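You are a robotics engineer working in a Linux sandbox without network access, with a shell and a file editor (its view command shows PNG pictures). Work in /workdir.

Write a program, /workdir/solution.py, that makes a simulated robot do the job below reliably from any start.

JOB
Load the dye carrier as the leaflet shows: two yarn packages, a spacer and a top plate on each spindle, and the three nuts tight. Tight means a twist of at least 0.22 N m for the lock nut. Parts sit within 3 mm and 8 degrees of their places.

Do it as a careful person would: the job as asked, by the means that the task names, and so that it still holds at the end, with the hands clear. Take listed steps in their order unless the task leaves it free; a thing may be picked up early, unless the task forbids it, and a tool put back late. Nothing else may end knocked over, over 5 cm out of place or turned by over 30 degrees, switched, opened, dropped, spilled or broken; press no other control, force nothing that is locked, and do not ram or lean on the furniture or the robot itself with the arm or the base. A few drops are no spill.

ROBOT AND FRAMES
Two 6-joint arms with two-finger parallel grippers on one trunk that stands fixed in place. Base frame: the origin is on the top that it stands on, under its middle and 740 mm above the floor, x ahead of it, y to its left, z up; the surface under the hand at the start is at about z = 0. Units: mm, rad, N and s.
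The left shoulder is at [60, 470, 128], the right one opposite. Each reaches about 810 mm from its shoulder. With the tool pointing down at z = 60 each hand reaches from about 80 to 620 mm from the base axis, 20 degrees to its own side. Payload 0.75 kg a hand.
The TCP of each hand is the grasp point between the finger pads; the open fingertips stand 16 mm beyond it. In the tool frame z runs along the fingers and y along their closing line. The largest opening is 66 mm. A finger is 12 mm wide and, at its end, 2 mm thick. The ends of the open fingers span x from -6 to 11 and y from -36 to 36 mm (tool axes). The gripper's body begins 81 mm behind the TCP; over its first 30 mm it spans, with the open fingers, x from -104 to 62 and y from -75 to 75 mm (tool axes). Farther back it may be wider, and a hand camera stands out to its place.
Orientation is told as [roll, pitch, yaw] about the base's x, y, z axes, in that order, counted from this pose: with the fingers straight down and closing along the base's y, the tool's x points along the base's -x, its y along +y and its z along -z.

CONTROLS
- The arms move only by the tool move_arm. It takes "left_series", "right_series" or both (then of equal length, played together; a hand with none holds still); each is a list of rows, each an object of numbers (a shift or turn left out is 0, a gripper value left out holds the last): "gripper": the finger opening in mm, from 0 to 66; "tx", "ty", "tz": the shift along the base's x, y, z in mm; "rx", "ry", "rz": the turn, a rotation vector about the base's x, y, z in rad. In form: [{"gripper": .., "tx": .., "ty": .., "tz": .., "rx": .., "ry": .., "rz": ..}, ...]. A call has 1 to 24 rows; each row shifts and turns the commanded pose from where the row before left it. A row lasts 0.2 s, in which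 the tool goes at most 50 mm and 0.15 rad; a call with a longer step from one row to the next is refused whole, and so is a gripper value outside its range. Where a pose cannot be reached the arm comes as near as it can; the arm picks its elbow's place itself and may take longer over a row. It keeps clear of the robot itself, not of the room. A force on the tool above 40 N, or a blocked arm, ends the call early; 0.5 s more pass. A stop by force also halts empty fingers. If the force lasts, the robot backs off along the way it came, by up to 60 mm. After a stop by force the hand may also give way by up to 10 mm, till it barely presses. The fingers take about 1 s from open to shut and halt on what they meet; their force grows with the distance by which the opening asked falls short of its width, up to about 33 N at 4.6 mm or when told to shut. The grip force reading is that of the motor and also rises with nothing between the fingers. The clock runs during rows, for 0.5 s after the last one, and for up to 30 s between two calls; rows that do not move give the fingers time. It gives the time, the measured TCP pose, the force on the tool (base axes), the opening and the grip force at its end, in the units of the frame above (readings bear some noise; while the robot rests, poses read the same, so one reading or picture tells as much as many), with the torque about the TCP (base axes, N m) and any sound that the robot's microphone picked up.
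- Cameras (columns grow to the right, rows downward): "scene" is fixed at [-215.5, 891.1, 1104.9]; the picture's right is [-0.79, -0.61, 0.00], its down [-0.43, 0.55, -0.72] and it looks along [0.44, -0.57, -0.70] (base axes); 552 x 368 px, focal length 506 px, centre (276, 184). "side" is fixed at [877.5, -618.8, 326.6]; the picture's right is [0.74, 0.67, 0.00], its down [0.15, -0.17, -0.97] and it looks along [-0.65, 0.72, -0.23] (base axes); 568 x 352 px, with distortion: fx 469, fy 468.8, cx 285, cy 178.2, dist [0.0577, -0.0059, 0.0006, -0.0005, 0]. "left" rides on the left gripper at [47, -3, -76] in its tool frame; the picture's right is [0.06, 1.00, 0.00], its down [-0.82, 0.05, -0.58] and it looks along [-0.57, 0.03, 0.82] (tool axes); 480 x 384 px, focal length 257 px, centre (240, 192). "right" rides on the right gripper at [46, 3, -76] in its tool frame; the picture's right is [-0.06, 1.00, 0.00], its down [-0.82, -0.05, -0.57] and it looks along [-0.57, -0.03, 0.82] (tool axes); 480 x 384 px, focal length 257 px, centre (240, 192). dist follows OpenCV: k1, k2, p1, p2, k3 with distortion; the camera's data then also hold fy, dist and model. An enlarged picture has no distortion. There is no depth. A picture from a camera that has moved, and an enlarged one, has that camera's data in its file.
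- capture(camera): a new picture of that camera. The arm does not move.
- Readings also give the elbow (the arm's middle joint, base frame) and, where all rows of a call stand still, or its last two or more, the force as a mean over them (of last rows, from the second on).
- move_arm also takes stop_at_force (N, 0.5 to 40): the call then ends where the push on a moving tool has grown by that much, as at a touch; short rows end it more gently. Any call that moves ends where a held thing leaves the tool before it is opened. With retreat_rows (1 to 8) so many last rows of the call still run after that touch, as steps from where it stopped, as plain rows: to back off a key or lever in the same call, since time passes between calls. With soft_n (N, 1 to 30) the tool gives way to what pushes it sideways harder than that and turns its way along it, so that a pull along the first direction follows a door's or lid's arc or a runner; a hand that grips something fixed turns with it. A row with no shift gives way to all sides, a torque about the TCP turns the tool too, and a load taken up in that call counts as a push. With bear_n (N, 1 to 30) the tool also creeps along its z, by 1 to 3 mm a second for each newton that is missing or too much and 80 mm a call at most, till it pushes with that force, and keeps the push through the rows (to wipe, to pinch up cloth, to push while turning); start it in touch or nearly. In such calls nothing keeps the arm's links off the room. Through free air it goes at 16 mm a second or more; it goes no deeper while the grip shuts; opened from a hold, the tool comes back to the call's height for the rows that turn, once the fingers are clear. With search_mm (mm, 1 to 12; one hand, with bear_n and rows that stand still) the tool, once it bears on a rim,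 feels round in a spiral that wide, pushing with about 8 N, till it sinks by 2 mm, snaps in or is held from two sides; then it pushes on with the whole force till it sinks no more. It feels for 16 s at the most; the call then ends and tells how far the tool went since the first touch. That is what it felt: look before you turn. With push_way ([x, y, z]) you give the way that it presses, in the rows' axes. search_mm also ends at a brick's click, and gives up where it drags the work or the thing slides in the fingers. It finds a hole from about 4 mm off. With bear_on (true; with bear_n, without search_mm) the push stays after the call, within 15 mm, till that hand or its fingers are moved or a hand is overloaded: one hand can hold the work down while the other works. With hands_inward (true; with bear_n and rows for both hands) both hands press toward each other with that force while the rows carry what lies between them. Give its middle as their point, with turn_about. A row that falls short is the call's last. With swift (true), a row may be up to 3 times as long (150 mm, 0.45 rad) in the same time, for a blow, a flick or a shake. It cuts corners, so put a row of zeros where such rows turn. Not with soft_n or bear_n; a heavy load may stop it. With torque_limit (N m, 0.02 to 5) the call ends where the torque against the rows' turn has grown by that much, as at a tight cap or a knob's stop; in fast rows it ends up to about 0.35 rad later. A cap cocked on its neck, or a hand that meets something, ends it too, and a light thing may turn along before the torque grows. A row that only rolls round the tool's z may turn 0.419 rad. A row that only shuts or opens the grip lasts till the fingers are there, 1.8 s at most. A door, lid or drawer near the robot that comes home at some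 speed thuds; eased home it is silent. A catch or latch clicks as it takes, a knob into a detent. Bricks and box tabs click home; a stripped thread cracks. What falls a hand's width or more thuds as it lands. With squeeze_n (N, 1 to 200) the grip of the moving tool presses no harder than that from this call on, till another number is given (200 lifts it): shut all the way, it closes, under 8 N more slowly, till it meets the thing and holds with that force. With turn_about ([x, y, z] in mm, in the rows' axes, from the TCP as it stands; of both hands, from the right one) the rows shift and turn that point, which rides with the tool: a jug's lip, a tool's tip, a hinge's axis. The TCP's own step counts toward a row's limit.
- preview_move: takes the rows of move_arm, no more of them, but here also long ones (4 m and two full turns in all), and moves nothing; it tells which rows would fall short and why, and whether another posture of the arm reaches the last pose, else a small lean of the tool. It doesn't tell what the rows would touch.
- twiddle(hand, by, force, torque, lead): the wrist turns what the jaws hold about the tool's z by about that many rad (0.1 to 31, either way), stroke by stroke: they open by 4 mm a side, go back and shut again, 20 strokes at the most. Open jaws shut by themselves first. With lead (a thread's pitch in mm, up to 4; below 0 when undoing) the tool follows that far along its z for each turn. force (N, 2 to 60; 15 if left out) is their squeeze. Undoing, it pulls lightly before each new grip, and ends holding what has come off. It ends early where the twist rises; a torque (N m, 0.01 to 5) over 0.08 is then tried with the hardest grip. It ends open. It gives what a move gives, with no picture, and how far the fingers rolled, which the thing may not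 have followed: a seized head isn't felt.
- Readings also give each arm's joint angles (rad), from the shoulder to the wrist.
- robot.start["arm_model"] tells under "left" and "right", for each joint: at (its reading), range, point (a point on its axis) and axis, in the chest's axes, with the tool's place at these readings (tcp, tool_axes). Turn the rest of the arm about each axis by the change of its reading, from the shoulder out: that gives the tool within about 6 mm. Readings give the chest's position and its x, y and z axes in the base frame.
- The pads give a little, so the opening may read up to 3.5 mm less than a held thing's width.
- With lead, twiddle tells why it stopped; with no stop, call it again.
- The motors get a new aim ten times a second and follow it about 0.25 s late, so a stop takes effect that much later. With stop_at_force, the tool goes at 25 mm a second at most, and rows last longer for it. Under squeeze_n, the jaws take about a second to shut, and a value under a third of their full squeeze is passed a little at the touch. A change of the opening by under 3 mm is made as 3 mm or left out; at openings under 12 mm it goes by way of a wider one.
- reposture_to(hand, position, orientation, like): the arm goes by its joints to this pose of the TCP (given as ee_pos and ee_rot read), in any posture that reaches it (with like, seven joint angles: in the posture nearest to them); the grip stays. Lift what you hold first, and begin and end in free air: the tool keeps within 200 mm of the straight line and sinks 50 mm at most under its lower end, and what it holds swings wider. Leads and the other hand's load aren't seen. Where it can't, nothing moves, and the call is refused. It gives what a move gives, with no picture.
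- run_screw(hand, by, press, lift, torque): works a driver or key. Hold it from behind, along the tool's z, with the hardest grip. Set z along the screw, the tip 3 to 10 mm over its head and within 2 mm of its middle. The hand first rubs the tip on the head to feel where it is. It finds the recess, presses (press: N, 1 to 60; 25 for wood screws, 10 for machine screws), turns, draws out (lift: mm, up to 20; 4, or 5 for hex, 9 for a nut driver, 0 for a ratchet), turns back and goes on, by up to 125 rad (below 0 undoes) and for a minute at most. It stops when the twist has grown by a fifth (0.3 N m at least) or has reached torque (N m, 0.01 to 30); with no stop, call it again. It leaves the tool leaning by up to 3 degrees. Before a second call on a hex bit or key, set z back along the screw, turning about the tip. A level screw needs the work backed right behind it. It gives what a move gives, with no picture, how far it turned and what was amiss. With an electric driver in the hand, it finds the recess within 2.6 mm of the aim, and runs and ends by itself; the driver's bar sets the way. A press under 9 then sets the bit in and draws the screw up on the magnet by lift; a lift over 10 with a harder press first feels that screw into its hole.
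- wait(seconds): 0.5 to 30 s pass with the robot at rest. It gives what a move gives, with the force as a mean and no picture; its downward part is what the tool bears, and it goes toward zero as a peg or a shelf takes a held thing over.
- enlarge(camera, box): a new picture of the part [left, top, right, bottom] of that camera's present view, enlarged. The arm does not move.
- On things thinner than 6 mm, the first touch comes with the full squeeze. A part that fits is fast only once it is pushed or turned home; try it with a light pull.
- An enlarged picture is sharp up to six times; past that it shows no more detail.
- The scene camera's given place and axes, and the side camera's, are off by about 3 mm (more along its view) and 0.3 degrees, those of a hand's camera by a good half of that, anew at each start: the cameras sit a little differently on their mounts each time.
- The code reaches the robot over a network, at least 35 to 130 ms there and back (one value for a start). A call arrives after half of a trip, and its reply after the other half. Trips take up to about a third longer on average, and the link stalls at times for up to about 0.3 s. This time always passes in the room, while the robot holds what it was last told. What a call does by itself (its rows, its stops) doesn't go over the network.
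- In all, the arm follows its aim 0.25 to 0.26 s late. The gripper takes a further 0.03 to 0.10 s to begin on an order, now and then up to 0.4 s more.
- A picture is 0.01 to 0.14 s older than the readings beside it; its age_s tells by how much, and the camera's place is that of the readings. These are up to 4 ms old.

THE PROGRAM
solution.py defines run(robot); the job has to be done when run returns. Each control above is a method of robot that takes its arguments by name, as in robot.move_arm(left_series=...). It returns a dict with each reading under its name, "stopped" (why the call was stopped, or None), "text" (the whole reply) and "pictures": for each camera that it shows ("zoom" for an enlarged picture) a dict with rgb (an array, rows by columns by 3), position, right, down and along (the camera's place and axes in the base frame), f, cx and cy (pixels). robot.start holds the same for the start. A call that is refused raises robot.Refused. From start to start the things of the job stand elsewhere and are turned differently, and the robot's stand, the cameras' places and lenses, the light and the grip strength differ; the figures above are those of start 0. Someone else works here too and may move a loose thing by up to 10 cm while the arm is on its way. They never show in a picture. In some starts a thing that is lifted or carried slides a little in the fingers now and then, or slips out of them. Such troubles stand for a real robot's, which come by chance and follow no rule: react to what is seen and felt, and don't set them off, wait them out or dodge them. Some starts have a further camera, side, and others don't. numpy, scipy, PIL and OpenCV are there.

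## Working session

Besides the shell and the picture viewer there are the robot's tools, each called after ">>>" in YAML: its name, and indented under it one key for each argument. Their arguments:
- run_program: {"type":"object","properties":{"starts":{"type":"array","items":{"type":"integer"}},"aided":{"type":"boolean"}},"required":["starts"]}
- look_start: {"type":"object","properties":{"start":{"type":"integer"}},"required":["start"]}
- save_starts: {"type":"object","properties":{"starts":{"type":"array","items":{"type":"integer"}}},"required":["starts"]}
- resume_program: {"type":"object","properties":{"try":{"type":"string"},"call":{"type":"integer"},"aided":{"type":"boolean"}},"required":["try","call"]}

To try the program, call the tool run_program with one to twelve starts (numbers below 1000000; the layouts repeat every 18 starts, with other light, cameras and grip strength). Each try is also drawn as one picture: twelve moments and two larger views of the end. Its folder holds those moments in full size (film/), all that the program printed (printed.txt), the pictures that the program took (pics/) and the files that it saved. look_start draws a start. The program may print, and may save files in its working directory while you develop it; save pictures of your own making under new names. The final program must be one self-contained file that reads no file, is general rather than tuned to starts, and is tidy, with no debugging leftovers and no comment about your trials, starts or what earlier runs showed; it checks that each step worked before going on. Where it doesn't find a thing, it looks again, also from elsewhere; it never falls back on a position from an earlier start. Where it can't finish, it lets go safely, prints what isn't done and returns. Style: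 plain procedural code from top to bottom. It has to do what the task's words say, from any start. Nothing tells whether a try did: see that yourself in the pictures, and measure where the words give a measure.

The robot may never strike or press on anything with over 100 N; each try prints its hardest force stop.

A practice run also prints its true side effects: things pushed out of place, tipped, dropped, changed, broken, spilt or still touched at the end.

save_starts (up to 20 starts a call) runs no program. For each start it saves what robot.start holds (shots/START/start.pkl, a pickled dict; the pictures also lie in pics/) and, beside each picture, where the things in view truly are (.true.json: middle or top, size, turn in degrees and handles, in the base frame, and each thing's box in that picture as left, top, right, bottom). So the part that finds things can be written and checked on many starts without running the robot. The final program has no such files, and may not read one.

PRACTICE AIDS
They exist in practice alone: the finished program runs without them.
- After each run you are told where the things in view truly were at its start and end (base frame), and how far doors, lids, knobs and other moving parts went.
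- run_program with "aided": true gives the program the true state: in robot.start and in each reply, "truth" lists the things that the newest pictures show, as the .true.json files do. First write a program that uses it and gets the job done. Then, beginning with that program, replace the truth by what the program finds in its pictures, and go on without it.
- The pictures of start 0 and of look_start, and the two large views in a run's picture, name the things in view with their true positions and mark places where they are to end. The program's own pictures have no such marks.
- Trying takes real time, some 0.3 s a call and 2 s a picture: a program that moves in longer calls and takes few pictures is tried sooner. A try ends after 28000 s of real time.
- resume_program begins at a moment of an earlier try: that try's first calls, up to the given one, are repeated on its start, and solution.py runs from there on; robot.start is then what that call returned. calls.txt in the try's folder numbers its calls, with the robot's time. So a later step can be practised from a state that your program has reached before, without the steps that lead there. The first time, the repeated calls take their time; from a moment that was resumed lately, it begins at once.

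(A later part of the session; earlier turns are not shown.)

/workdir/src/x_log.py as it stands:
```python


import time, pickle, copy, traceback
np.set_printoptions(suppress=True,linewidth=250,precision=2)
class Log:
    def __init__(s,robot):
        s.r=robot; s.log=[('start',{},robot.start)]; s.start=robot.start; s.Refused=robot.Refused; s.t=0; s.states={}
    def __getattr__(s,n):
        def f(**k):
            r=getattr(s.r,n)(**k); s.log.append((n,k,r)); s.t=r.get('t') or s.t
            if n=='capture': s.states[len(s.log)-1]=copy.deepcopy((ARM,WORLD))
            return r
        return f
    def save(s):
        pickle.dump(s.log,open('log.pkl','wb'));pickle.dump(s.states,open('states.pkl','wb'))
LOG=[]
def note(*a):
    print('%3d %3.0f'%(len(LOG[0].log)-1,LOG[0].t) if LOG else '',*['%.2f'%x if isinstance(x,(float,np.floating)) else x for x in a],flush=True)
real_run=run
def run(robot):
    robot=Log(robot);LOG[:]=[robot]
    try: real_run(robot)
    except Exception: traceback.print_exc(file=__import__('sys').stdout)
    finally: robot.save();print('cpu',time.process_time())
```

View /workdir/v/s.png

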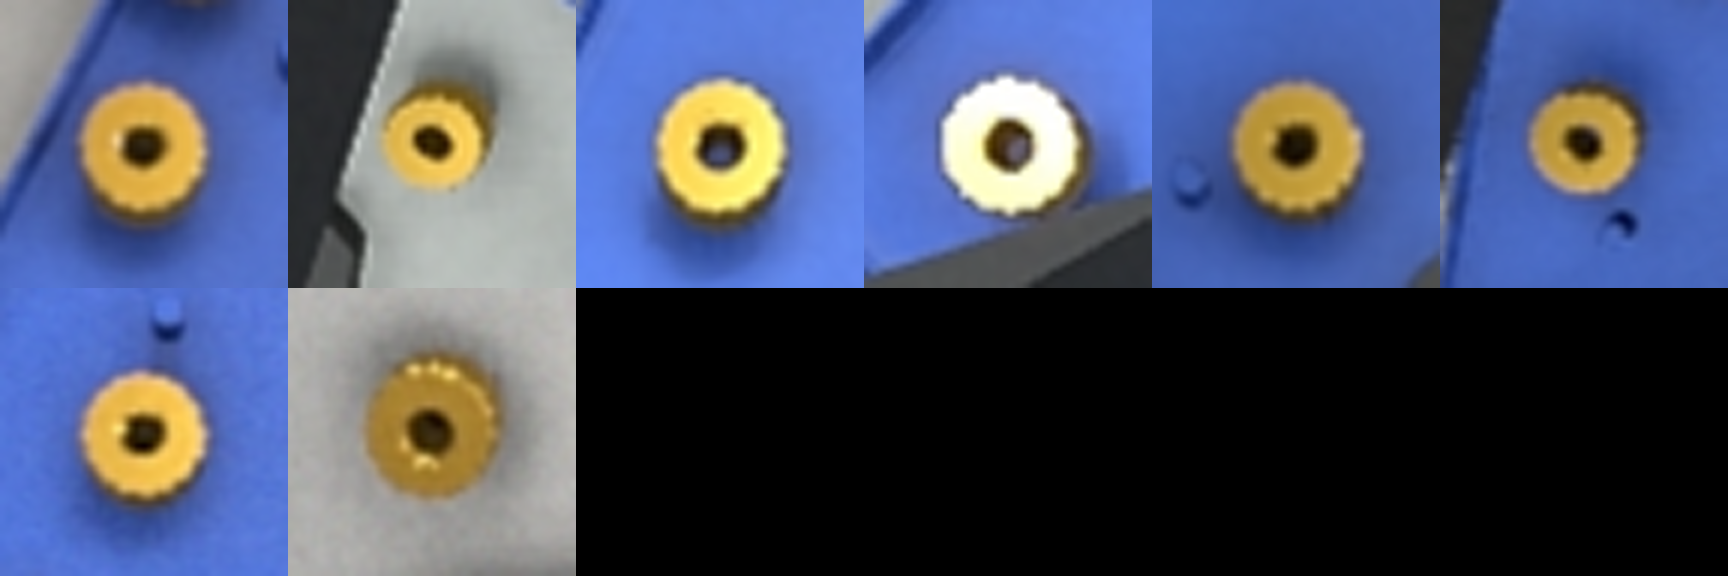

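```bash
cd /workdir; ls; ls src; wc -l src/*; cat build.sh; cat src/p0_head.py src/p1_arm.py
```

```text
a1.py
a2.py
a3.py
a4.py
a5.py
a6.py
build.sh
d_survey.py
devlib.py
dump.py
dv.py
geo.py
kin.py
m1.py
mot0.py
mot1.py
pics
rd.py
reach.py
runs
shots
solution.py
src
start0
t_cal.py
t_cal2.py
t_cal3.py
t_cal4.py
t_cal5.py
t_cal6.py
t_first.py
t_hand.py
t_nut.py
t_plan.py
t_tilt.py
v
vis0.py
p0_head.py
p1_arm.py
p2_plan.py
p3_vision.py
p4_measure.py
p5_job.py
x_aided.py
x_log.py
x_probe.py
x_survey.py
   28 src/p0_head.py
  251 src/p1_arm.py
  211 src/p2_plan.py
  396 src/p3_vision.py
  103 src/p4_measure.py
  258 src/p5_job.py
   58 src/x_aided.py
   24 src/x_log.py
   22 src/x_probe.py
   17 src/x_survey.py
 1368 total
#!/bin/bash
# dev build: all parts + logging (+ extra files)
cd /workdir/src; cat p*.py "$@" x_log.py > ../solution.py; cd ..; python3 -c "import solution"
"""Load the dye carrier: cotton packages, spacers, polyester packages, top plates and lock nuts.

Lengths are in mm and angles in rad, in the base frame unless a name or comment says otherwise.
"""
import cv2
import numpy as np
from scipy.optimize import least_squares
from scipy.spatial.transform import Rotation

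UP = np.array([0.0, 0.0, 1.0])
HANDS = ('left', 'right')

# The parts in the leaflet's order. A part's place is the middle of its top face.
ORDER = ('cotton', 'spacer', 'polyester', 'plate', 'nut')
HEIGHT = {'cotton': 60, 'spacer': 10, 'polyester': 44, 'plate': 14, 'nut': 15}
RADIUS = {'cotton': 27, 'spacer': 23, 'polyester': 27, 'plate': 25, 'nut': 15}
GRIP_WIDTH = {'cotton': 52.3, 'spacer': 44.4, 'polyester': 52.3, 'plate': 22.8, 'nut': 28.5}
OPENING = {'cotton': 66, 'spacer': 56, 'polyester': 66, 'plate': 36, 'nut': 40}
SEATED_TOP = {'washer': 31, 'cotton': 91, 'spacer': 101, 'polyester': 145, 'plate': 159, 'nut': 184}
TRAY_FLOOR = 5
SPINDLE_TIP = 180
SPINDLE_CIRCLE = 58
CARRIER_RADIUS = 94

ARM = {}
WORLD = {}


# ---------------------------------------------------------------- kinematics
# Joint vectors hold waist, shoulder, elbow, forearm roll, wrist pitch and wrist roll, with signs
# chosen so that both arms share one model.

MOVING_JOINTS = [0, 1, 3, 4, 5, 6]
FINGERS_DOWN = np.diag([-1.0, 1.0, -1.0])
DEAD_BAND = np.array([3.0, 14.5, 9.0, 4.0, 4.0, 4.0]) * 1e-3


def norm(v):
    return float(np.linalg.norm(v))


def unit(v):
    return np.asarray(v, float) / norm(v)


def turn(vector):
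    return cv2.Rodrigues(np.asarray(vector, float))[0]


def turn_vector(matrix):
    return Rotation.from_matrix(matrix).as_rotvec()


def turn_onto(a, b):
    """The smallest rotation that takes the unit vector a to the unit vector b."""
    cross = np.cross(a, b)
    if norm(cross) < 1e-9:
        return np.eye(3) if a @ b > 0 else np.diag([1.0, -1.0, -1.0])
    return turn(unit(cross) * np.arctan2(norm(cross), a @ b))


def about_y(a):
    c, s = np.cos(a), np.sin(a)
    return np.array([[c, 0, s], [0, 1, 0], [-s, 0, c]])


def about_z(a):
    c, s = np.cos(a), np.sin(a)
    return np.array([[c, -s, 0], [s, c, 0], [0, 0, 1]])


def wrapped(a):
    return (a + np.pi) % (2 * np.pi) - np.pi


def set_up_arm(start, hand):
    model = start['arm_model'][hand]
    points = np.array(model['point']) + start['chest position']
    side = np.sign(model['axis'][0][2])
    signs = np.array([side, 1, 1, side, 1, side])
    upper = points[3] - points[1]
    ARM[hand] = arm = {
        'signs': signs,
        'limits': np.sort(np.array(model['range'])[MOVING_JOINTS] * signs[:, None], axis=1),
        'shoulder': points[1],
        'upper': norm(upper),
        'lean': np.arccos(unit(upper)[2]) - model['at'][1],
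        'fore': norm(points[5] - points[3]),
        'hand': norm(np.array(model['tcp']) + start['chest position'] - points[5]),
        'offsets': np.zeros(6),
        'mount': np.zeros(6),
        'backlash': 0.0,
        'slack': 0.0,
        'side': np.zeros(6),
        'lag': np.c_[[0, 0.012, 0.003, 0, 0, 0], [0, 6e-5, 1e-5, 0, 0, 0], DEAD_BAND],
        'lag_doubt': np.array([np.diag([0.008, gain, 0.3 * band]) ** 2 for gain, band in
                               zip([0, 5e-5, 4e-5, 1e-4, 1e-4, 0], DEAD_BAND)]),
        'opening': start[hand + '_gripper_width'],
        'held': None,
    }
    arm['joints'] = np.array(start[hand + '_joint angles'])[MOVING_JOINTS] * signs
    arm['command'] = arm['joints'].copy()


def forward(hand, q):
    """TCP, tool axes, elbow and wrist for the joint vector q."""
    arm = ARM[hand]
    waist = about_z(q[0])
    elbow = arm['shoulder'] + arm['upper'] * (waist @ about_y(q[1] + arm['lean']))[:, 2]
    fore = waist @ about_y(q[1] + q[2])
    wrist = elbow + arm['fore'] * fore[:, 2]
    axes = fore @ about_z(q[3]) @ about_y(q[4]) @ about_z(q[5])
    return wrist + arm['hand'] * axes[:, 2], axes, elbow, wrist


def inverse(hand, tcp, axes, near=None):
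    """The elbow-up joint vector for a tool pose, or None where the arm is too short."""
    arm = ARM[hand]
    reach = tcp - arm['hand'] * axes[:, 2] - arm['shoulder']
    a, b, d = arm['upper'], arm['fore'], norm(reach)
    if not abs(a - b) + 1 < d < a + b:
        return None
    waist = np.arctan2(reach[1], reach[0])
    upper = np.arctan2(norm(reach[:2]), reach[2]) - np.arccos((a * a + d * d - b * b) / (2 * a * d))
    fore = upper + np.arccos((d * d - a * a - b * b) / (2 * a * b))
    m = (about_z(waist) @ about_y(fore)).T @ axes
    q = np.array([waist, upper - arm['lean'], fore - upper + arm['lean'], np.arctan2(m[1, 2], m[0, 2]),
                  np.arccos(np.clip(m[2, 2], -1, 1)), np.arctan2(m[2, 1], -m[2, 0])])
    return q if near is None else near + wrapped(q - near)


def correction(hand):
    """What has to be added to the joint readings to give the true joint angles."""
    arm = ARM[hand]
    return arm['offsets'] - [arm['backlash'] * arm['slack'], 0, 0, 0, 0, 0]


def true_joints(hand):
    return ARM[hand]['joints'] + correction(hand)


def tool_pose(hand):
    return forward(hand, true_joints(hand))[:2]


def limit_margin(hand, q):
    """How far the true joint vector q stays from the joints' stops."""
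    reading = q - ARM[hand]['offsets']
    limits = ARM[hand]['limits']
    return min((reading - limits[:, 0]).min(), (limits[:, 1] - reading).min())


def elbow_bend(hand, q):
    return q[2] - ARM[hand]['lean'] - max(ARM[hand]['offsets'][2], 0)


# ---------------------------------------------------------------- motion
# The soft joints rest off their command by a sag, which grows with the lever of the arm's weight,
# and by a friction band. Both are learned from every move and added to the next command.

def lag_terms(hand, q, side):
    tcp, axes, elbow, wrist = forward(hand, q)
    outward = about_z(q[0])[:, 0]
    weight = wrist + 80 * axes[:, 2]
    fall = np.cross(weight - wrist, -UP)
    pitch_axis = axes @ about_z(-q[5])[:, 1]
    levers = [0, ((weight + elbow) / 2 - ARM[hand]['shoulder']) @ outward * 1.4 - 300,
              (weight - elbow) @ outward - 280, fall @ unit(wrist - elbow), fall @ pitch_axis, 0]
    return np.c_[np.ones(6), levers, -side]


def command_for(hand, q, side):
    arm = ARM[hand]
    aim = q - (lag_terms(hand, q, side) * arm['lag']).sum(axis=1)
    return np.clip(aim, arm['limits'][:, 0] + 0.004, arm['limits'][:, 1] - 0.004)


def learn_lag(hand, before, goal):
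    arm = ARM[hand]
    terms = lag_terms(hand, arm['joints'], arm['side'])
    for j, travel in enumerate(goal - before):
        doubt = arm['lag_doubt'][j]
        doubt += np.diag([0.0007 + 0.004 * min(abs(travel), 1), 0, 0.0002]) ** 2
        if travel * arm['side'][j] > 0.002:
            gain = doubt @ terms[j] / (terms[j] @ doubt @ terms[j] + 0.002 ** 2)
            surprise = arm['joints'][j] - arm['command'][j] - terms[j] @ arm['lag'][j]
            arm['lag'][j] += gain * np.clip(surprise, -0.025, 0.025)
            doubt -= np.outer(gain, terms[j] @ doubt)


def take_readings(reply):
    for hand, arm in ARM.items():
        q = np.array(reply[hand + '_joint angles'])[MOVING_JOINTS] * arm['signs']
        arm['slack'] = np.clip(arm['slack'] + (q[0] - arm['joints'][0]) / max(arm['backlash'], 1e-3), -1, 1)
        arm['joints'] = q
        arm['opening'] = reply[hand + '_gripper_width']
        arm['torque'] = np.array(reply[hand + '_ft_torque'])
        arm['force'] = np.array(reply[hand + '_ft_force'])
    return reply


def reading_for(hand, q):
    """The joint readings at which the arm will truly stand at q, coming from where it is."""
    arm = ARM[hand]
    travel = q[0] - true_joints(hand)[0]
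    slack = np.sign(travel) if abs(travel) > 0.001 else arm['slack']
    return q - arm['offsets'] + [arm['backlash'] * slack, 0, 0, 0, 0, 0]


def swing(robot, hand, q):
    """Go by the joints to the true joint vector q, and tell whether the arm got there."""
    arm = ARM[hand]
    before, goal = arm['joints'], reading_for(hand, q)
    side = np.where(np.abs(goal - before) > 0.002, np.sign(goal - before), 0)
    command = command_for(hand, goal, side)
    tcp, axes = forward(hand, command)[:2]
    try:
        reply = take_readings(robot.reposture_to(
            hand=hand, position=tcp.tolist(),
            orientation=Rotation.from_matrix(axes @ FINGERS_DOWN).as_euler('xyz').tolist(),
            like=np.insert(command * arm['signs'], 2, 0).tolist()))
    except robot.Refused as refusal:
        note('refused', hand, tcp, refusal)
        return False
    finish_move(hand, reply, before, goal, command, side, True)
    return not reply['stopped']


def finish_move(hand, reply, before, goal, command, side, free):
    arm = ARM[hand]
    if reply['stopped'] or 'out of reach' in reply['text']:
        note('STOP', hand, reply['stopped'], reply['text'][:300])
        arm['side'] = side * 0
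        arm['command'] = command_for(hand, arm['joints'], arm['side'])
    else:
        arm['command'], arm['side'] = command, side
        if free:
            learn_lag(hand, before, goal)


def rows_between(a, b):
    shift, spin = b[0] - a[0], turn_vector(b[1] @ a[1].T)
    count = int(max(norm(shift) / 49, norm(spin) / 0.147)) + 1
    return [dict(zip(('tx', 'ty', 'tz', 'rx', 'ry', 'rz'), (np.r_[shift, spin] / count).tolist()))
            for _ in range(count)]


def glide(robot, hand, tcp, axes=None, step=30, free=True, opening=None):
    """Move the tool along a straight line, `step` mm a row. `free` says that it touches nothing."""
    arm = ARM[hand]
    origin, start_axes = tool_pose(hand)
    spin = np.zeros(3) if axes is None else turn_vector(axes @ start_axes.T)
    count = int(min(max(norm(tcp - origin) / step, norm(spin) / 0.11), 16)) + 1
    shares = np.arange(1, count + 1) / count
    if count > 1:
        shares = np.insert(shares, -1, 1 - 0.3 / count)
    before = goal = arm['joints']
    command, side, q, rows = arm['command'], arm['side'], true_joints(hand), []
    for share in shares:
        q = inverse(hand, origin + share * (tcp - origin), turn(share * spin) @ start_axes, q)
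        if q is None:
            break
        reading = reading_for(hand, q)
        side = np.where(np.abs(reading - goal) > 0.0015 / count, np.sign(reading - goal), side)
        aim = command_for(hand, reading, side)
        rows += rows_between(forward(hand, command), forward(hand, aim))
        goal, command = reading, aim
    if opening is not None:
        rows.insert(0, {'gripper': opening})
    reply = take_readings(robot.move_arm(**{hand + '_series': (rows + [{}])[:24]}))
    finish_move(hand, reply, before, goal, command, side, free)
    return not reply['stopped']


def set_fingers(robot, hand, opening, **options):
    take_readings(robot.move_arm(**{hand + '_series': [{'gripper': opening}]}, **options))
    return ARM[hand]['opening']
```

```bash
cd /workdir; cat src/p2_plan.py src/p5_job.py
```

```text
# ---------------------------------------------------------------- clearance and choice of poses

LIFT = 70
FIRST_LOOK = (75, 35)
HOVER = 14


def box_points(x, y, z):
    """Points on the faces of a box, at most 12 mm apart."""
    grid = np.stack(np.meshgrid(*[np.linspace(a, b, int(abs(b - a) / 12) + 2) for a, b in (x, y, z)]), -1)
    inside = np.zeros(grid.shape[:3], bool)
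    inside[1:-1, 1:-1, 1:-1] = True
    return grid[~inside]


HAND_BODY = np.vstack([
    box_points((-25, 25), (-76, 76), (-98, -72)),
    box_points((-28, 28), (-32, 32), (-235, -98)),
    box_points((-105, -55), (-25, 25), (-145, -83)),
    box_points((-55, 62), (-22, 22), (-111, -81)),
    box_points((25, 62), (-18, 18), (-95, -62)),
])


def finger_points(opening):
    points = []
    for z in np.linspace(16, -62, 9):
        share = min((16 - z) / 61, 1)
        for x in np.linspace(-6 - 18 * share, 6 + 24 * share, 5):
            for y in opening / 2 + np.linspace(0, 2 + 30 * share, 3):
                points += [(x, y, z), (x, -y, z)]
    return np.array(points)


def obstacles(without=None):
    """Everything the hand has to keep off, as upright cylinders (x, y, radius, top)."""
    found = [(0, 0, 60, 900)] + WORLD['clutter']
    found += [(*arm['shoulder'][:2], radius, top) for arm in ARM.values() for radius, top in ((105, 20), (70, 170))]
    for part in WORLD['loose']:
        if part is not without:
            half = HEIGHT[part['kind']] / 2
            middle, lean = part['top'] - half * part['axis'], norm(part['axis'][:2])
            radius = RADIUS[part['kind']]
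            found.append((*middle[:2], radius + half * lean, middle[2] + half * abs(part['axis'][2]) + radius * lean))
    if WORLD['spindles'] is not None:
        found.append((*WORLD['spindles'].mean(axis=0), CARRIER_RADIUS, SEATED_TOP['washer']))
        for place, stack in zip(WORLD['spindles'], WORLD['stacks']):
            found.append((*place, 7, SPINDLE_TIP))
            found += [(*place, RADIUS[kind], SEATED_TOP[kind]) for kind in stack[-3:]]
    return np.array(found, float)


def gap(points, cylinders):
    sideways = np.hypot(points[:, :1] - cylinders[:, 0], points[:, 1:2] - cylinders[:, 1]) - cylinders[:, 2]
    return np.maximum(sideways, points[:, 2:] - cylinders[:, 3]).min()


def clearance(hand, q, cylinders, fingers):
    """The least gap between the hand and its surroundings; a tray's rim counts as being everywhere."""
    tcp, axes, elbow, wrist = forward(hand, q)
    body, tips = HAND_BODY @ axes.T + tcp, fingers @ axes.T + tcp
    forearm = np.linspace(wrist, elbow, 12)
    return min(gap(body, cylinders), gap(tips, cylinders) + 2, gap(forearm, cylinders) - 35, body[:, 2].min() - 14)


def planned_grip(kind, tilt):
    """A part's top and axis in the tool frame, for a tool that leans so that its camera is over the bore."""
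    if kind in ('cotton', 'polyester'):
        along, depth = max(47 / np.tan(tilt) - 76, -8), 12
    else:
        along, depth = 11, {'spacer': 0.5, 'plate': 0.5, 'nut': 3}[kind]
    axis = np.array([np.sin(tilt), 0, -np.cos(tilt)])
    return {'kind': kind, 'top': np.array([0, 0, along]) + depth * axis, 'axis': axis}


def pose_holding(grip, top, heading, axis=UP):
    """The tool pose that has the gripped part's top and axis there, the fingers pointing along `heading`."""
    upright = turn_onto(grip['axis'], UP)
    axes = turn_onto(UP, axis) @ about_z(heading - np.arctan2(upright[1, 2], upright[0, 2])) @ upright
    return top - axes @ grip['top'], axes


def pose_over_part(grip, part, heading, height, back=0):
    top = part['top'] + height * part['axis'] - back * about_z(heading)[:, 0]
    return pose_holding(grip, top, heading, part['axis'])


def pose_over_spindle(grip, index, heading, gap):
    return pose_holding(grip, np.r_[WORLD['spindles'][index], SPINDLE_TIP + gap + HEIGHT[grip['kind']]], heading)


def posture_cost(hand, q):
    """Zero for an easy posture, rising near full stretch, a straight wrist or a joint's stop."""
    if q is None or limit_margin(hand, q) < 0.05 or elbow_bend(hand, q) < 0.25 or q[4] < 0.2 or abs(q[3]) > 2:
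        return np.inf
    return (40 * max(0.65 - elbow_bend(hand, q), 0) + 25 * max(0.6 - q[4], 0)
            + 60 * max(0.15 - limit_margin(hand, q), 0))


def shunning(heading, shunned):
    return sum(40 * max(np.cos(heading - other), 0) ** 12 for other in shunned)


def plan_release(hand, grip, index, shunned=()):
    """The best way to bring a part down on a spindle: (cost, heading, height of its top at release)."""
    kind, place = grip['kind'], WORLD['spindles'][index]
    outward = np.arctan2(*(place - ARM[hand]['shoulder'][:2])[::-1])
    cylinders, fingers = obstacles(), finger_points(OPENING[kind])
    own = np.hypot(*(cylinders[:, :2] - place).T) < 1
    cylinders = cylinders[~own | (cylinders[:, 2] < 10)]
    best = (np.inf, None, None)
    for swerve in np.radians([10, 14, 20, 28, 36, 44, 52, 60]):
        for heading in (outward + swerve, outward - swerve):
            cost = posture_cost(hand, inverse(hand, *pose_over_spindle(grip, index, heading, HOVER)))
            cost += 4 * swerve + shunning(heading, shunned)
            for height in np.arange(SEATED_TOP[kind], SPINDLE_TIP + HEIGHT[kind] - 8, 5):
                if cost + 0.25 * (height - SEATED_TOP[kind]) >= best[0]:
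                    break
                q = inverse(hand, *pose_holding(grip, np.r_[place, height], heading))
                if posture_cost(hand, q) < np.inf and clearance(hand, q, cylinders, fingers) > 7:
                    best = (cost + 0.25 * (height - SEATED_TOP[kind]), heading, height)
    return best


def plan_grasp(hand, grip, part, wrist_roll):
    """The best heading to grip a part from: (cost, heading)."""
    cylinders, fingers = obstacles(part), finger_points(OPENING[part['kind']])
    best = (np.inf, None)
    for heading in np.radians(np.arange(0, 360, 7.5)):
        way = [inverse(hand, *pose_over_part(grip, part, heading, *offset)) for offset in ((0,), (LIFT,), FIRST_LOOK)]
        cost = max(posture_cost(hand, q) for q in way)
        if cost == np.inf or np.ptp(way, axis=0)[5] > 1:
            continue
        q = way[0]
        cost += 1.2 * abs(q[5] - wrist_roll) + 2 * abs(q[3]) + shunning(heading, part.get('shunned', ()))
        cost += 0.3 * max(forward(hand, q)[3][0] - max(part['top'][0], 380), 0)
        if cost < best[0]:
            room = min(clearance(hand, q, cylinders, fingers) for q in way)
            cost += 2 * max(12 - room, 0) if room > 3 else np.inf
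            best = min(best, (cost, heading), key=lambda choice: choice[0])
    return best


def plan_transfer(kind, index):
    """The cheapest way to take a loose part to a spindle: (cost, hand, part, grip, heading of the grasp)."""
    best = (np.inf, None, None, None, None)
    for hand in HANDS:
        side = np.sign(ARM[hand]['shoulder'][1])
        for tilt in (30, 33, 36, 39, 42):
            grip = planned_grip(kind, np.radians(tilt))
            cost, heading, height = plan_release(hand, grip, index)
            cost += 0.7 * (tilt - 30)
            for part in WORLD['loose']:
                across = 10 * (side * part['top'][1] < 0)
                if part['kind'] == kind and cost + across < best[0]:
                    q = inverse(hand, *pose_holding(grip, np.r_[WORLD['spindles'][index], height], heading))
                    extra, grasp = plan_grasp(hand, grip, part, q[5])
                    if cost + across + extra < best[0]:
                        best = (cost + across + extra, hand, part, grip, grasp)
    return best


def path_clearance(hand, a, b):
    """The least gap on the joints' straight way from a to b, the two ends left out."""
    arm = ARM[hand]
    cylinders, points = obstacles(), finger_points(arm['opening'])
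    if arm['held']:
        kind, top, axis = (arm['held'][key] for key in ('kind', 'top', 'axis'))
        rim = np.vstack([circle(top - depth * axis, axis, share * RADIUS[kind], 16)
                         for depth in (0, HEIGHT[kind] / 2, HEIGHT[kind]) for share in (0.3, 0.65, 1)])
        points = np.vstack([points, rim])
    count = int(np.abs(b - a).max() / 0.06) + 3
    return min(clearance(hand, q, cylinders, points) for q in np.linspace(a, b, count)[1:-1])


def circle(centre, axis, radius, count):
    angles = np.arange(count) * 2 * np.pi / count
    return centre + radius * np.c_[np.cos(angles), np.sin(angles), 0 * angles] @ turn_onto(UP, axis).T


def raised(hand, q, height):
    """The pose q with its TCP at least that high, drawn toward the shoulder if the arm is too short."""
    tcp, axes = forward(hand, q)[:2]
    inward = unit(np.r_[ARM[hand]['shoulder'][:2] - tcp[:2], 0])
    for back in range(0, 200, 10):
        high = inverse(hand, np.r_[tcp[:2], max(tcp[2], height)] + back * inward, axes, q)
        if high is not None and elbow_bend(hand, high) > 0.3:
            limits = ARM[hand]['limits'] + ARM[hand]['offsets'][:, None]
            return np.clip(high, limits[:, 0] + 0.04, limits[:, 1] - 0.04)
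    return q


def travel(robot, hand, goal):
    """Go to the true joint vector `goal`, over raised way points where the direct way is not clear."""
    start = true_joints(hand)
    routes = [[goal]]
    for height in (150, 230, 270, 310):
        first, last = raised(hand, start, height), raised(hand, goal, height)
        routes += [[first, goal], [last, goal], [first, last, goal]]
    routes.sort(key=len)
    best = (-np.inf, None)
    for route in routes:
        room = min(path_clearance(hand, a, b) for a, b in zip([start] + route, route))
        if room > best[0]:
            best = (room, route)
        if room > 12:
            break
    note('travel', hand, len(best[1]), best[0])
    return best[0] > 0 and all(swing(robot, hand, q) for q in best[1])




# ---------------------------------------------------------------- looking round
# Poses for either hand: x, distance to its own side, z, heading toward the middle and tilt in degrees.

SURVEY = [(210, 320, 260, 0, -15), (290, 270, 290, -60, -35), (360, 390, 290, -60, -35),
          (310, 90, 320, -75, -25), (160, 150, 320, -90, -35), (310, 290, 260, -135, -35)]
PARKED = (250, 470, 260, 0, 0)


def posture(hand, pose, shift=(0, 0)):
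    x, y, z, heading, tilt = pose
    side = np.sign(ARM[hand]['shoulder'][1])
    axes = about_z(-side * np.radians(heading)) @ about_y(np.pi - np.radians(tilt))
    return inverse(hand, np.array([x + shift[0], side * (y + shift[1]), z], float), axes)


def park(robot, hand):
    goal = posture(hand, PARKED)
    return np.abs(true_joints(hand) - goal).max() < 0.15 or travel(robot, hand, goal)


def survey(robot):
    """Pictures of the table from each empty hand; every new survey is taken from other places."""
    shift = [(0, 0), (35, 25), (25, -30), (-10, 45)][WORLD['surveys'] % 4]
    WORLD['surveys'] += 1
    views = []
    for hand, other in (HANDS[::-1], HANDS):
        if not ARM[hand]['held'] and park(robot, other):
            if ARM[hand]['opening'] < 62:
                set_fingers(robot, hand, 66)
            for pose in SURVEY:
                if travel(robot, hand, posture(hand, pose, shift)):
                    settle(robot)
                    views.append(look(robot, hand))
    return views


def first_survey(robot):
    views = [make_view(hand, robot.start['pictures'][hand]) for hand in HANDS]
    seen = [sight_parts(view) for view in views]
    for _ in range(3):
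        more = survey(robot)
        views, seen = views + more, seen + [sight_parts(view) for view in more]
        carrier = calibrate(views, seen)
        if carrier:
            set_carrier(*carrier)
            map_loose_parts(views, seen)
            map_table(views)
            note('cal', *[(np.degrees(arm['offsets']), arm['mount'][:3], arm['backlash']) for arm in ARM.values()])
            note('carrier', carrier, len(WORLD['clutter']), len(WORLD['bare']))
            return True
    return False


def survey_again(robot):
    """Find the carrier anew, and the loose parts too if both hands are free to look."""
    views = survey(robot)
    if views:
        middle, yaw, quality = find_carrier(views, WORLD['carrier'][1] + np.radians(np.arange(-58, 60, 2)))
        note('again', middle, yaw, quality)
        if quality > 0.2:
            set_carrier(middle, yaw)
        if len({view['hand'] for view in views}) == 2:
            map_loose_parts(views, [sight_parts(view) for view in views])


# ---------------------------------------------------------------- moving a part

def holds(hand):
    held = ARM[hand]['held']
    return bool(held) and abs(ARM[hand]['opening'] - GRIP_WIDTH[held['kind']]) < 3


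def let_go(robot, hand, kind, height):
    """Open the fingers and take the hand straight up to that height."""
    set_fingers(robot, hand, max(OPENING[kind], min(ARM[hand]['opening'] + 10, 66)))
    ARM[hand]['held'] = None
    tcp = tool_pose(hand)[0]
    glide(robot, hand, np.r_[tcp[:2], max(height, tcp[2] + 15)])


def pick_up(robot, hand, part, grip, heading):
    """Take a loose part. Gives 'done', 'again' to try from another side, or 'gone' if it isn't there."""
    kind = part['kind']
    part.setdefault('shunned', []).append(heading)
    if not travel(robot, hand, inverse(hand, *pose_over_part(grip, part, heading, *FIRST_LOOK))):
        return 'again'
    set_fingers(robot, hand, 66)
    views = []
    for shifts, height, opening in (((2, 5), 27, None), ((1.5,), 0, OPENING[kind])):
        views.append(look(robot, hand))
        fit = refit(views, part, shifts, 0.3)
        if not fit:
            glide(robot, hand, *pose_over_part(grip, part, heading, LIFT))
            return 'gone'
        part.update(fit)
        tcp, axes = pose_over_part(grip, part, heading, height)
        if posture_cost(hand, inverse(hand, tcp, axes)) == np.inf:
            return 'again'
        glide(robot, hand, tcp, axes, step=30 if height else 9, opening=opening)
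    note('  at', tool_pose(hand)[0] - tcp)
    if 1.5 < norm(tool_pose(hand)[0] - tcp) < 5:
        glide(robot, hand, tcp, axes, free=False)
        note('  at', tool_pose(hand)[0] - tcp)
    if norm(tool_pose(hand)[0] - tcp) < 3.5:
        set_fingers(robot, hand, 0)
        ARM[hand]['held'] = dict(grip)
        note('  width', ARM[hand]['opening'])
    if not holds(hand):
        let_go(robot, hand, kind, tcp[2] + LIFT)
        return 'again'
    WORLD['loose'] = [other for other in WORLD['loose'] if other is not part]
    glide(robot, hand, tcp + LIFT * UP, axes, step=20)
    if holds(hand) and measure_held([look(robot, hand)]):
        return 'done'
    if holds(hand):
        glide(robot, hand, tcp, axes, step=12, free=False)
    let_go(robot, hand, kind, tcp[2] + LIFT)
    return 'gone'


def put_down(robot, hand):
    """Stand the held part on a bare spot of the table and let go."""
    grip, shoulder, cylinders = ARM[hand]['held'], ARM[hand]['shoulder'][:2], obstacles()
    kind, fingers = grip['kind'], finger_points(66)
    spots = sorted(WORLD['bare'], key=lambda spot: norm(spot - (250, 0.5 * shoulder[1])))
    for spot in [spot for spot in spots if gap(np.r_[spot, 0][None], cylinders) > 55]:
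        for swerve in (0.3, -0.3, 0.8, -0.8):
            heading = np.arctan2(*(spot - shoulder)[::-1]) + swerve
            tcp, axes = pose_holding(grip, np.r_[spot, HEIGHT[kind] + 1], heading)
            way = [inverse(hand, tcp + height * UP, axes) for height in (0, LIFT)]
            if all(posture_cost(hand, q) < 10 and clearance(hand, q, cylinders, fingers) > 3 for q in way):
                if travel(robot, hand, way[1]):
                    glide(robot, hand, tcp, axes, step=12, free=False)
                    let_go(robot, hand, kind, tcp[2] + LIFT)
                    WORLD['loose'].append({'kind': kind, 'top': np.r_[spot, HEIGHT[kind]], 'axis': UP})
                    return True
    return False


def line_up(robot, hand, index, heading):
    """Bring the held part's bore over the spindle's tip. False if the part or the tip isn't seen."""
    for _ in range(7):
        glide(robot, hand, *pose_over_spindle(ARM[hand]['held'], index, heading, 6), step=8)
        views = [look(robot, hand)]
        if not holds(hand) or not measure_held(views):
            return False
        u, v = np.clip(project(views[0], held_part(hand)['top']), (80, 64), (400, 320)).astype(int).tolist()
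        views.append(look(robot, hand, [u - 80, v - 64, u + 80, v + 64]))
        tip = tip_through_bore(views[1], index) if measure_held(views, (0.6,)) else None
        if tip is None:
            return False
        middle, yaw = WORLD['carrier']
        set_carrier(middle + np.r_[tip[:2] - WORLD['spindles'][index], 0], yaw)
        miss, lean = norm((held_bottom(hand) - tip)[:2]), norm(held_part(hand)['axis'][:2])
        note('  miss', held_bottom(hand) - tip, np.degrees(lean))
        if miss < 0.9 and lean * HEIGHT[ARM[hand]['held']['kind']] < 1.2:
            return True
    return miss < 1.8


def thread_on(robot, hand, index):
    """Lower the held part over the spindle's tip, and draw back if it lands on the tip instead."""
    (tcp, axes), bottom = tool_pose(hand), held_bottom(hand)
    aim = np.r_[WORLD['spindles'][index], SPINDLE_TIP - (10 if ARM[hand]['held']['kind'] == 'nut' else 12)]
    glide(robot, hand, np.r_[tcp[:2], tcp[2] + aim[2] - bottom[2]], axes, step=5, free=False)
    note('  entry', held_bottom(hand) - aim, ARM[hand]['force'])
    if holds(hand) and measure_held([look(robot, hand)]) and held_bottom(hand)[2] < SPINDLE_TIP - 5:
        note('  entry', held_bottom(hand) - aim)
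        return True
    glide(robot, hand, tcp + 5 * UP, axes)
    return False


def lower_and_release(robot, hand, height):
    part = held_part(hand)
    tcp, axes = tool_pose(hand)
    way_down = part['top'][2] - height - 1
    if way_down > 2:
        glide(robot, hand, tcp - way_down * UP, axes, step=9, free=False)
        note('  low', tool_pose(hand)[0] - tcp + way_down * UP, ARM[hand]['force'], ARM[hand]['opening'])
    let_go(robot, hand, part['kind'], SPINDLE_TIP + 35)


def check_seated(robot, hand, kind, index):
    """Look down the spindle: is the part in its place? This also keeps track of the carrier."""
    view = look(robot, hand)
    WORLD['stacks'][index].append(kind)
    middle, yaw, quality = fit_carrier([view], *WORLD['carrier'], shift=4)
    note('  carrier', middle - WORLD['carrier'][0], np.degrees(yaw - WORLD['carrier'][1]), quality)
    if quality > 0.25:
        set_carrier(middle, yaw)
    seat = np.r_[WORLD['spindles'][index], SEATED_TOP[kind]]
    fit = refit([view], {'kind': kind, 'top': seat, 'axis': UP}, (1.5, 4), 0.25)
    if fit and abs(fit['top'][2] - seat[2]) < 6:
        return True
    WORLD['stacks'][index].pop()
    return False


def place(robot, hand, index):
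    """Put the held part on a spindle. False if it is lost, has to be gripped anew or isn't seated."""
    kind, shunned = ARM[hand]['held']['kind'], []
    for _ in range(5):
        cost, heading, height = plan_release(hand, ARM[hand]['held'], index, shunned)
        note(' release', cost, heading, height)
        if cost == np.inf or not holds(hand):
            break
        if not travel(robot, hand, inverse(hand, *pose_over_spindle(ARM[hand]['held'], index, heading, HOVER))):
            shunned.append(heading)
        elif line_up(robot, hand, index, heading):
            if thread_on(robot, hand, index):
                lower_and_release(robot, hand, height)
                return check_seated(robot, hand, kind, index)
        elif holds(hand):
            survey_again(robot)
            park(robot, HANDS[hand == 'left'])
    if not (holds(hand) and put_down(robot, hand)):
        set_fingers(robot, hand, 66)
        ARM[hand]['held'] = None
    return False


def load(robot, kind, index):
    for _ in range(7):
        cost, hand, part, grip, heading = plan_transfer(kind, index)
        note('LOAD', kind, index, cost, hand, part and part['top'], grip and np.degrees(np.arcsin(grip['axis'][0])), heading)
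        outcome = 'gone'
        if hand and park(robot, HANDS[hand == 'left']):
            outcome = pick_up(robot, hand, part, grip, heading)
        note(' pick', outcome)
        if outcome == 'done' and place(robot, hand, index):
            return True
        if outcome != 'again':
            survey_again(robot)
    return False


def do_job(robot):
    """Gives what is left undone, or None."""
    if not first_survey(robot):
        return 'the carrier and its parts were not found'
    for kind in ORDER:
        for index in range(3):
            if not load(robot, kind, index):
                return f'{missing(kind)} {kind} and all that comes after it'
    return None


def run(robot):
    WORLD.update(stacks=[[], [], []], loose=[], clutter=[], bare=[], spindles=None, surveys=0)
    for hand in HANDS:
        set_up_arm(robot.start, hand)
    undone = do_job(robot)
    for hand in HANDS:
        park(robot, hand)
    print('Not done: ' + undone if undone else 'The carrier is loaded and the three nuts are tight.')
```

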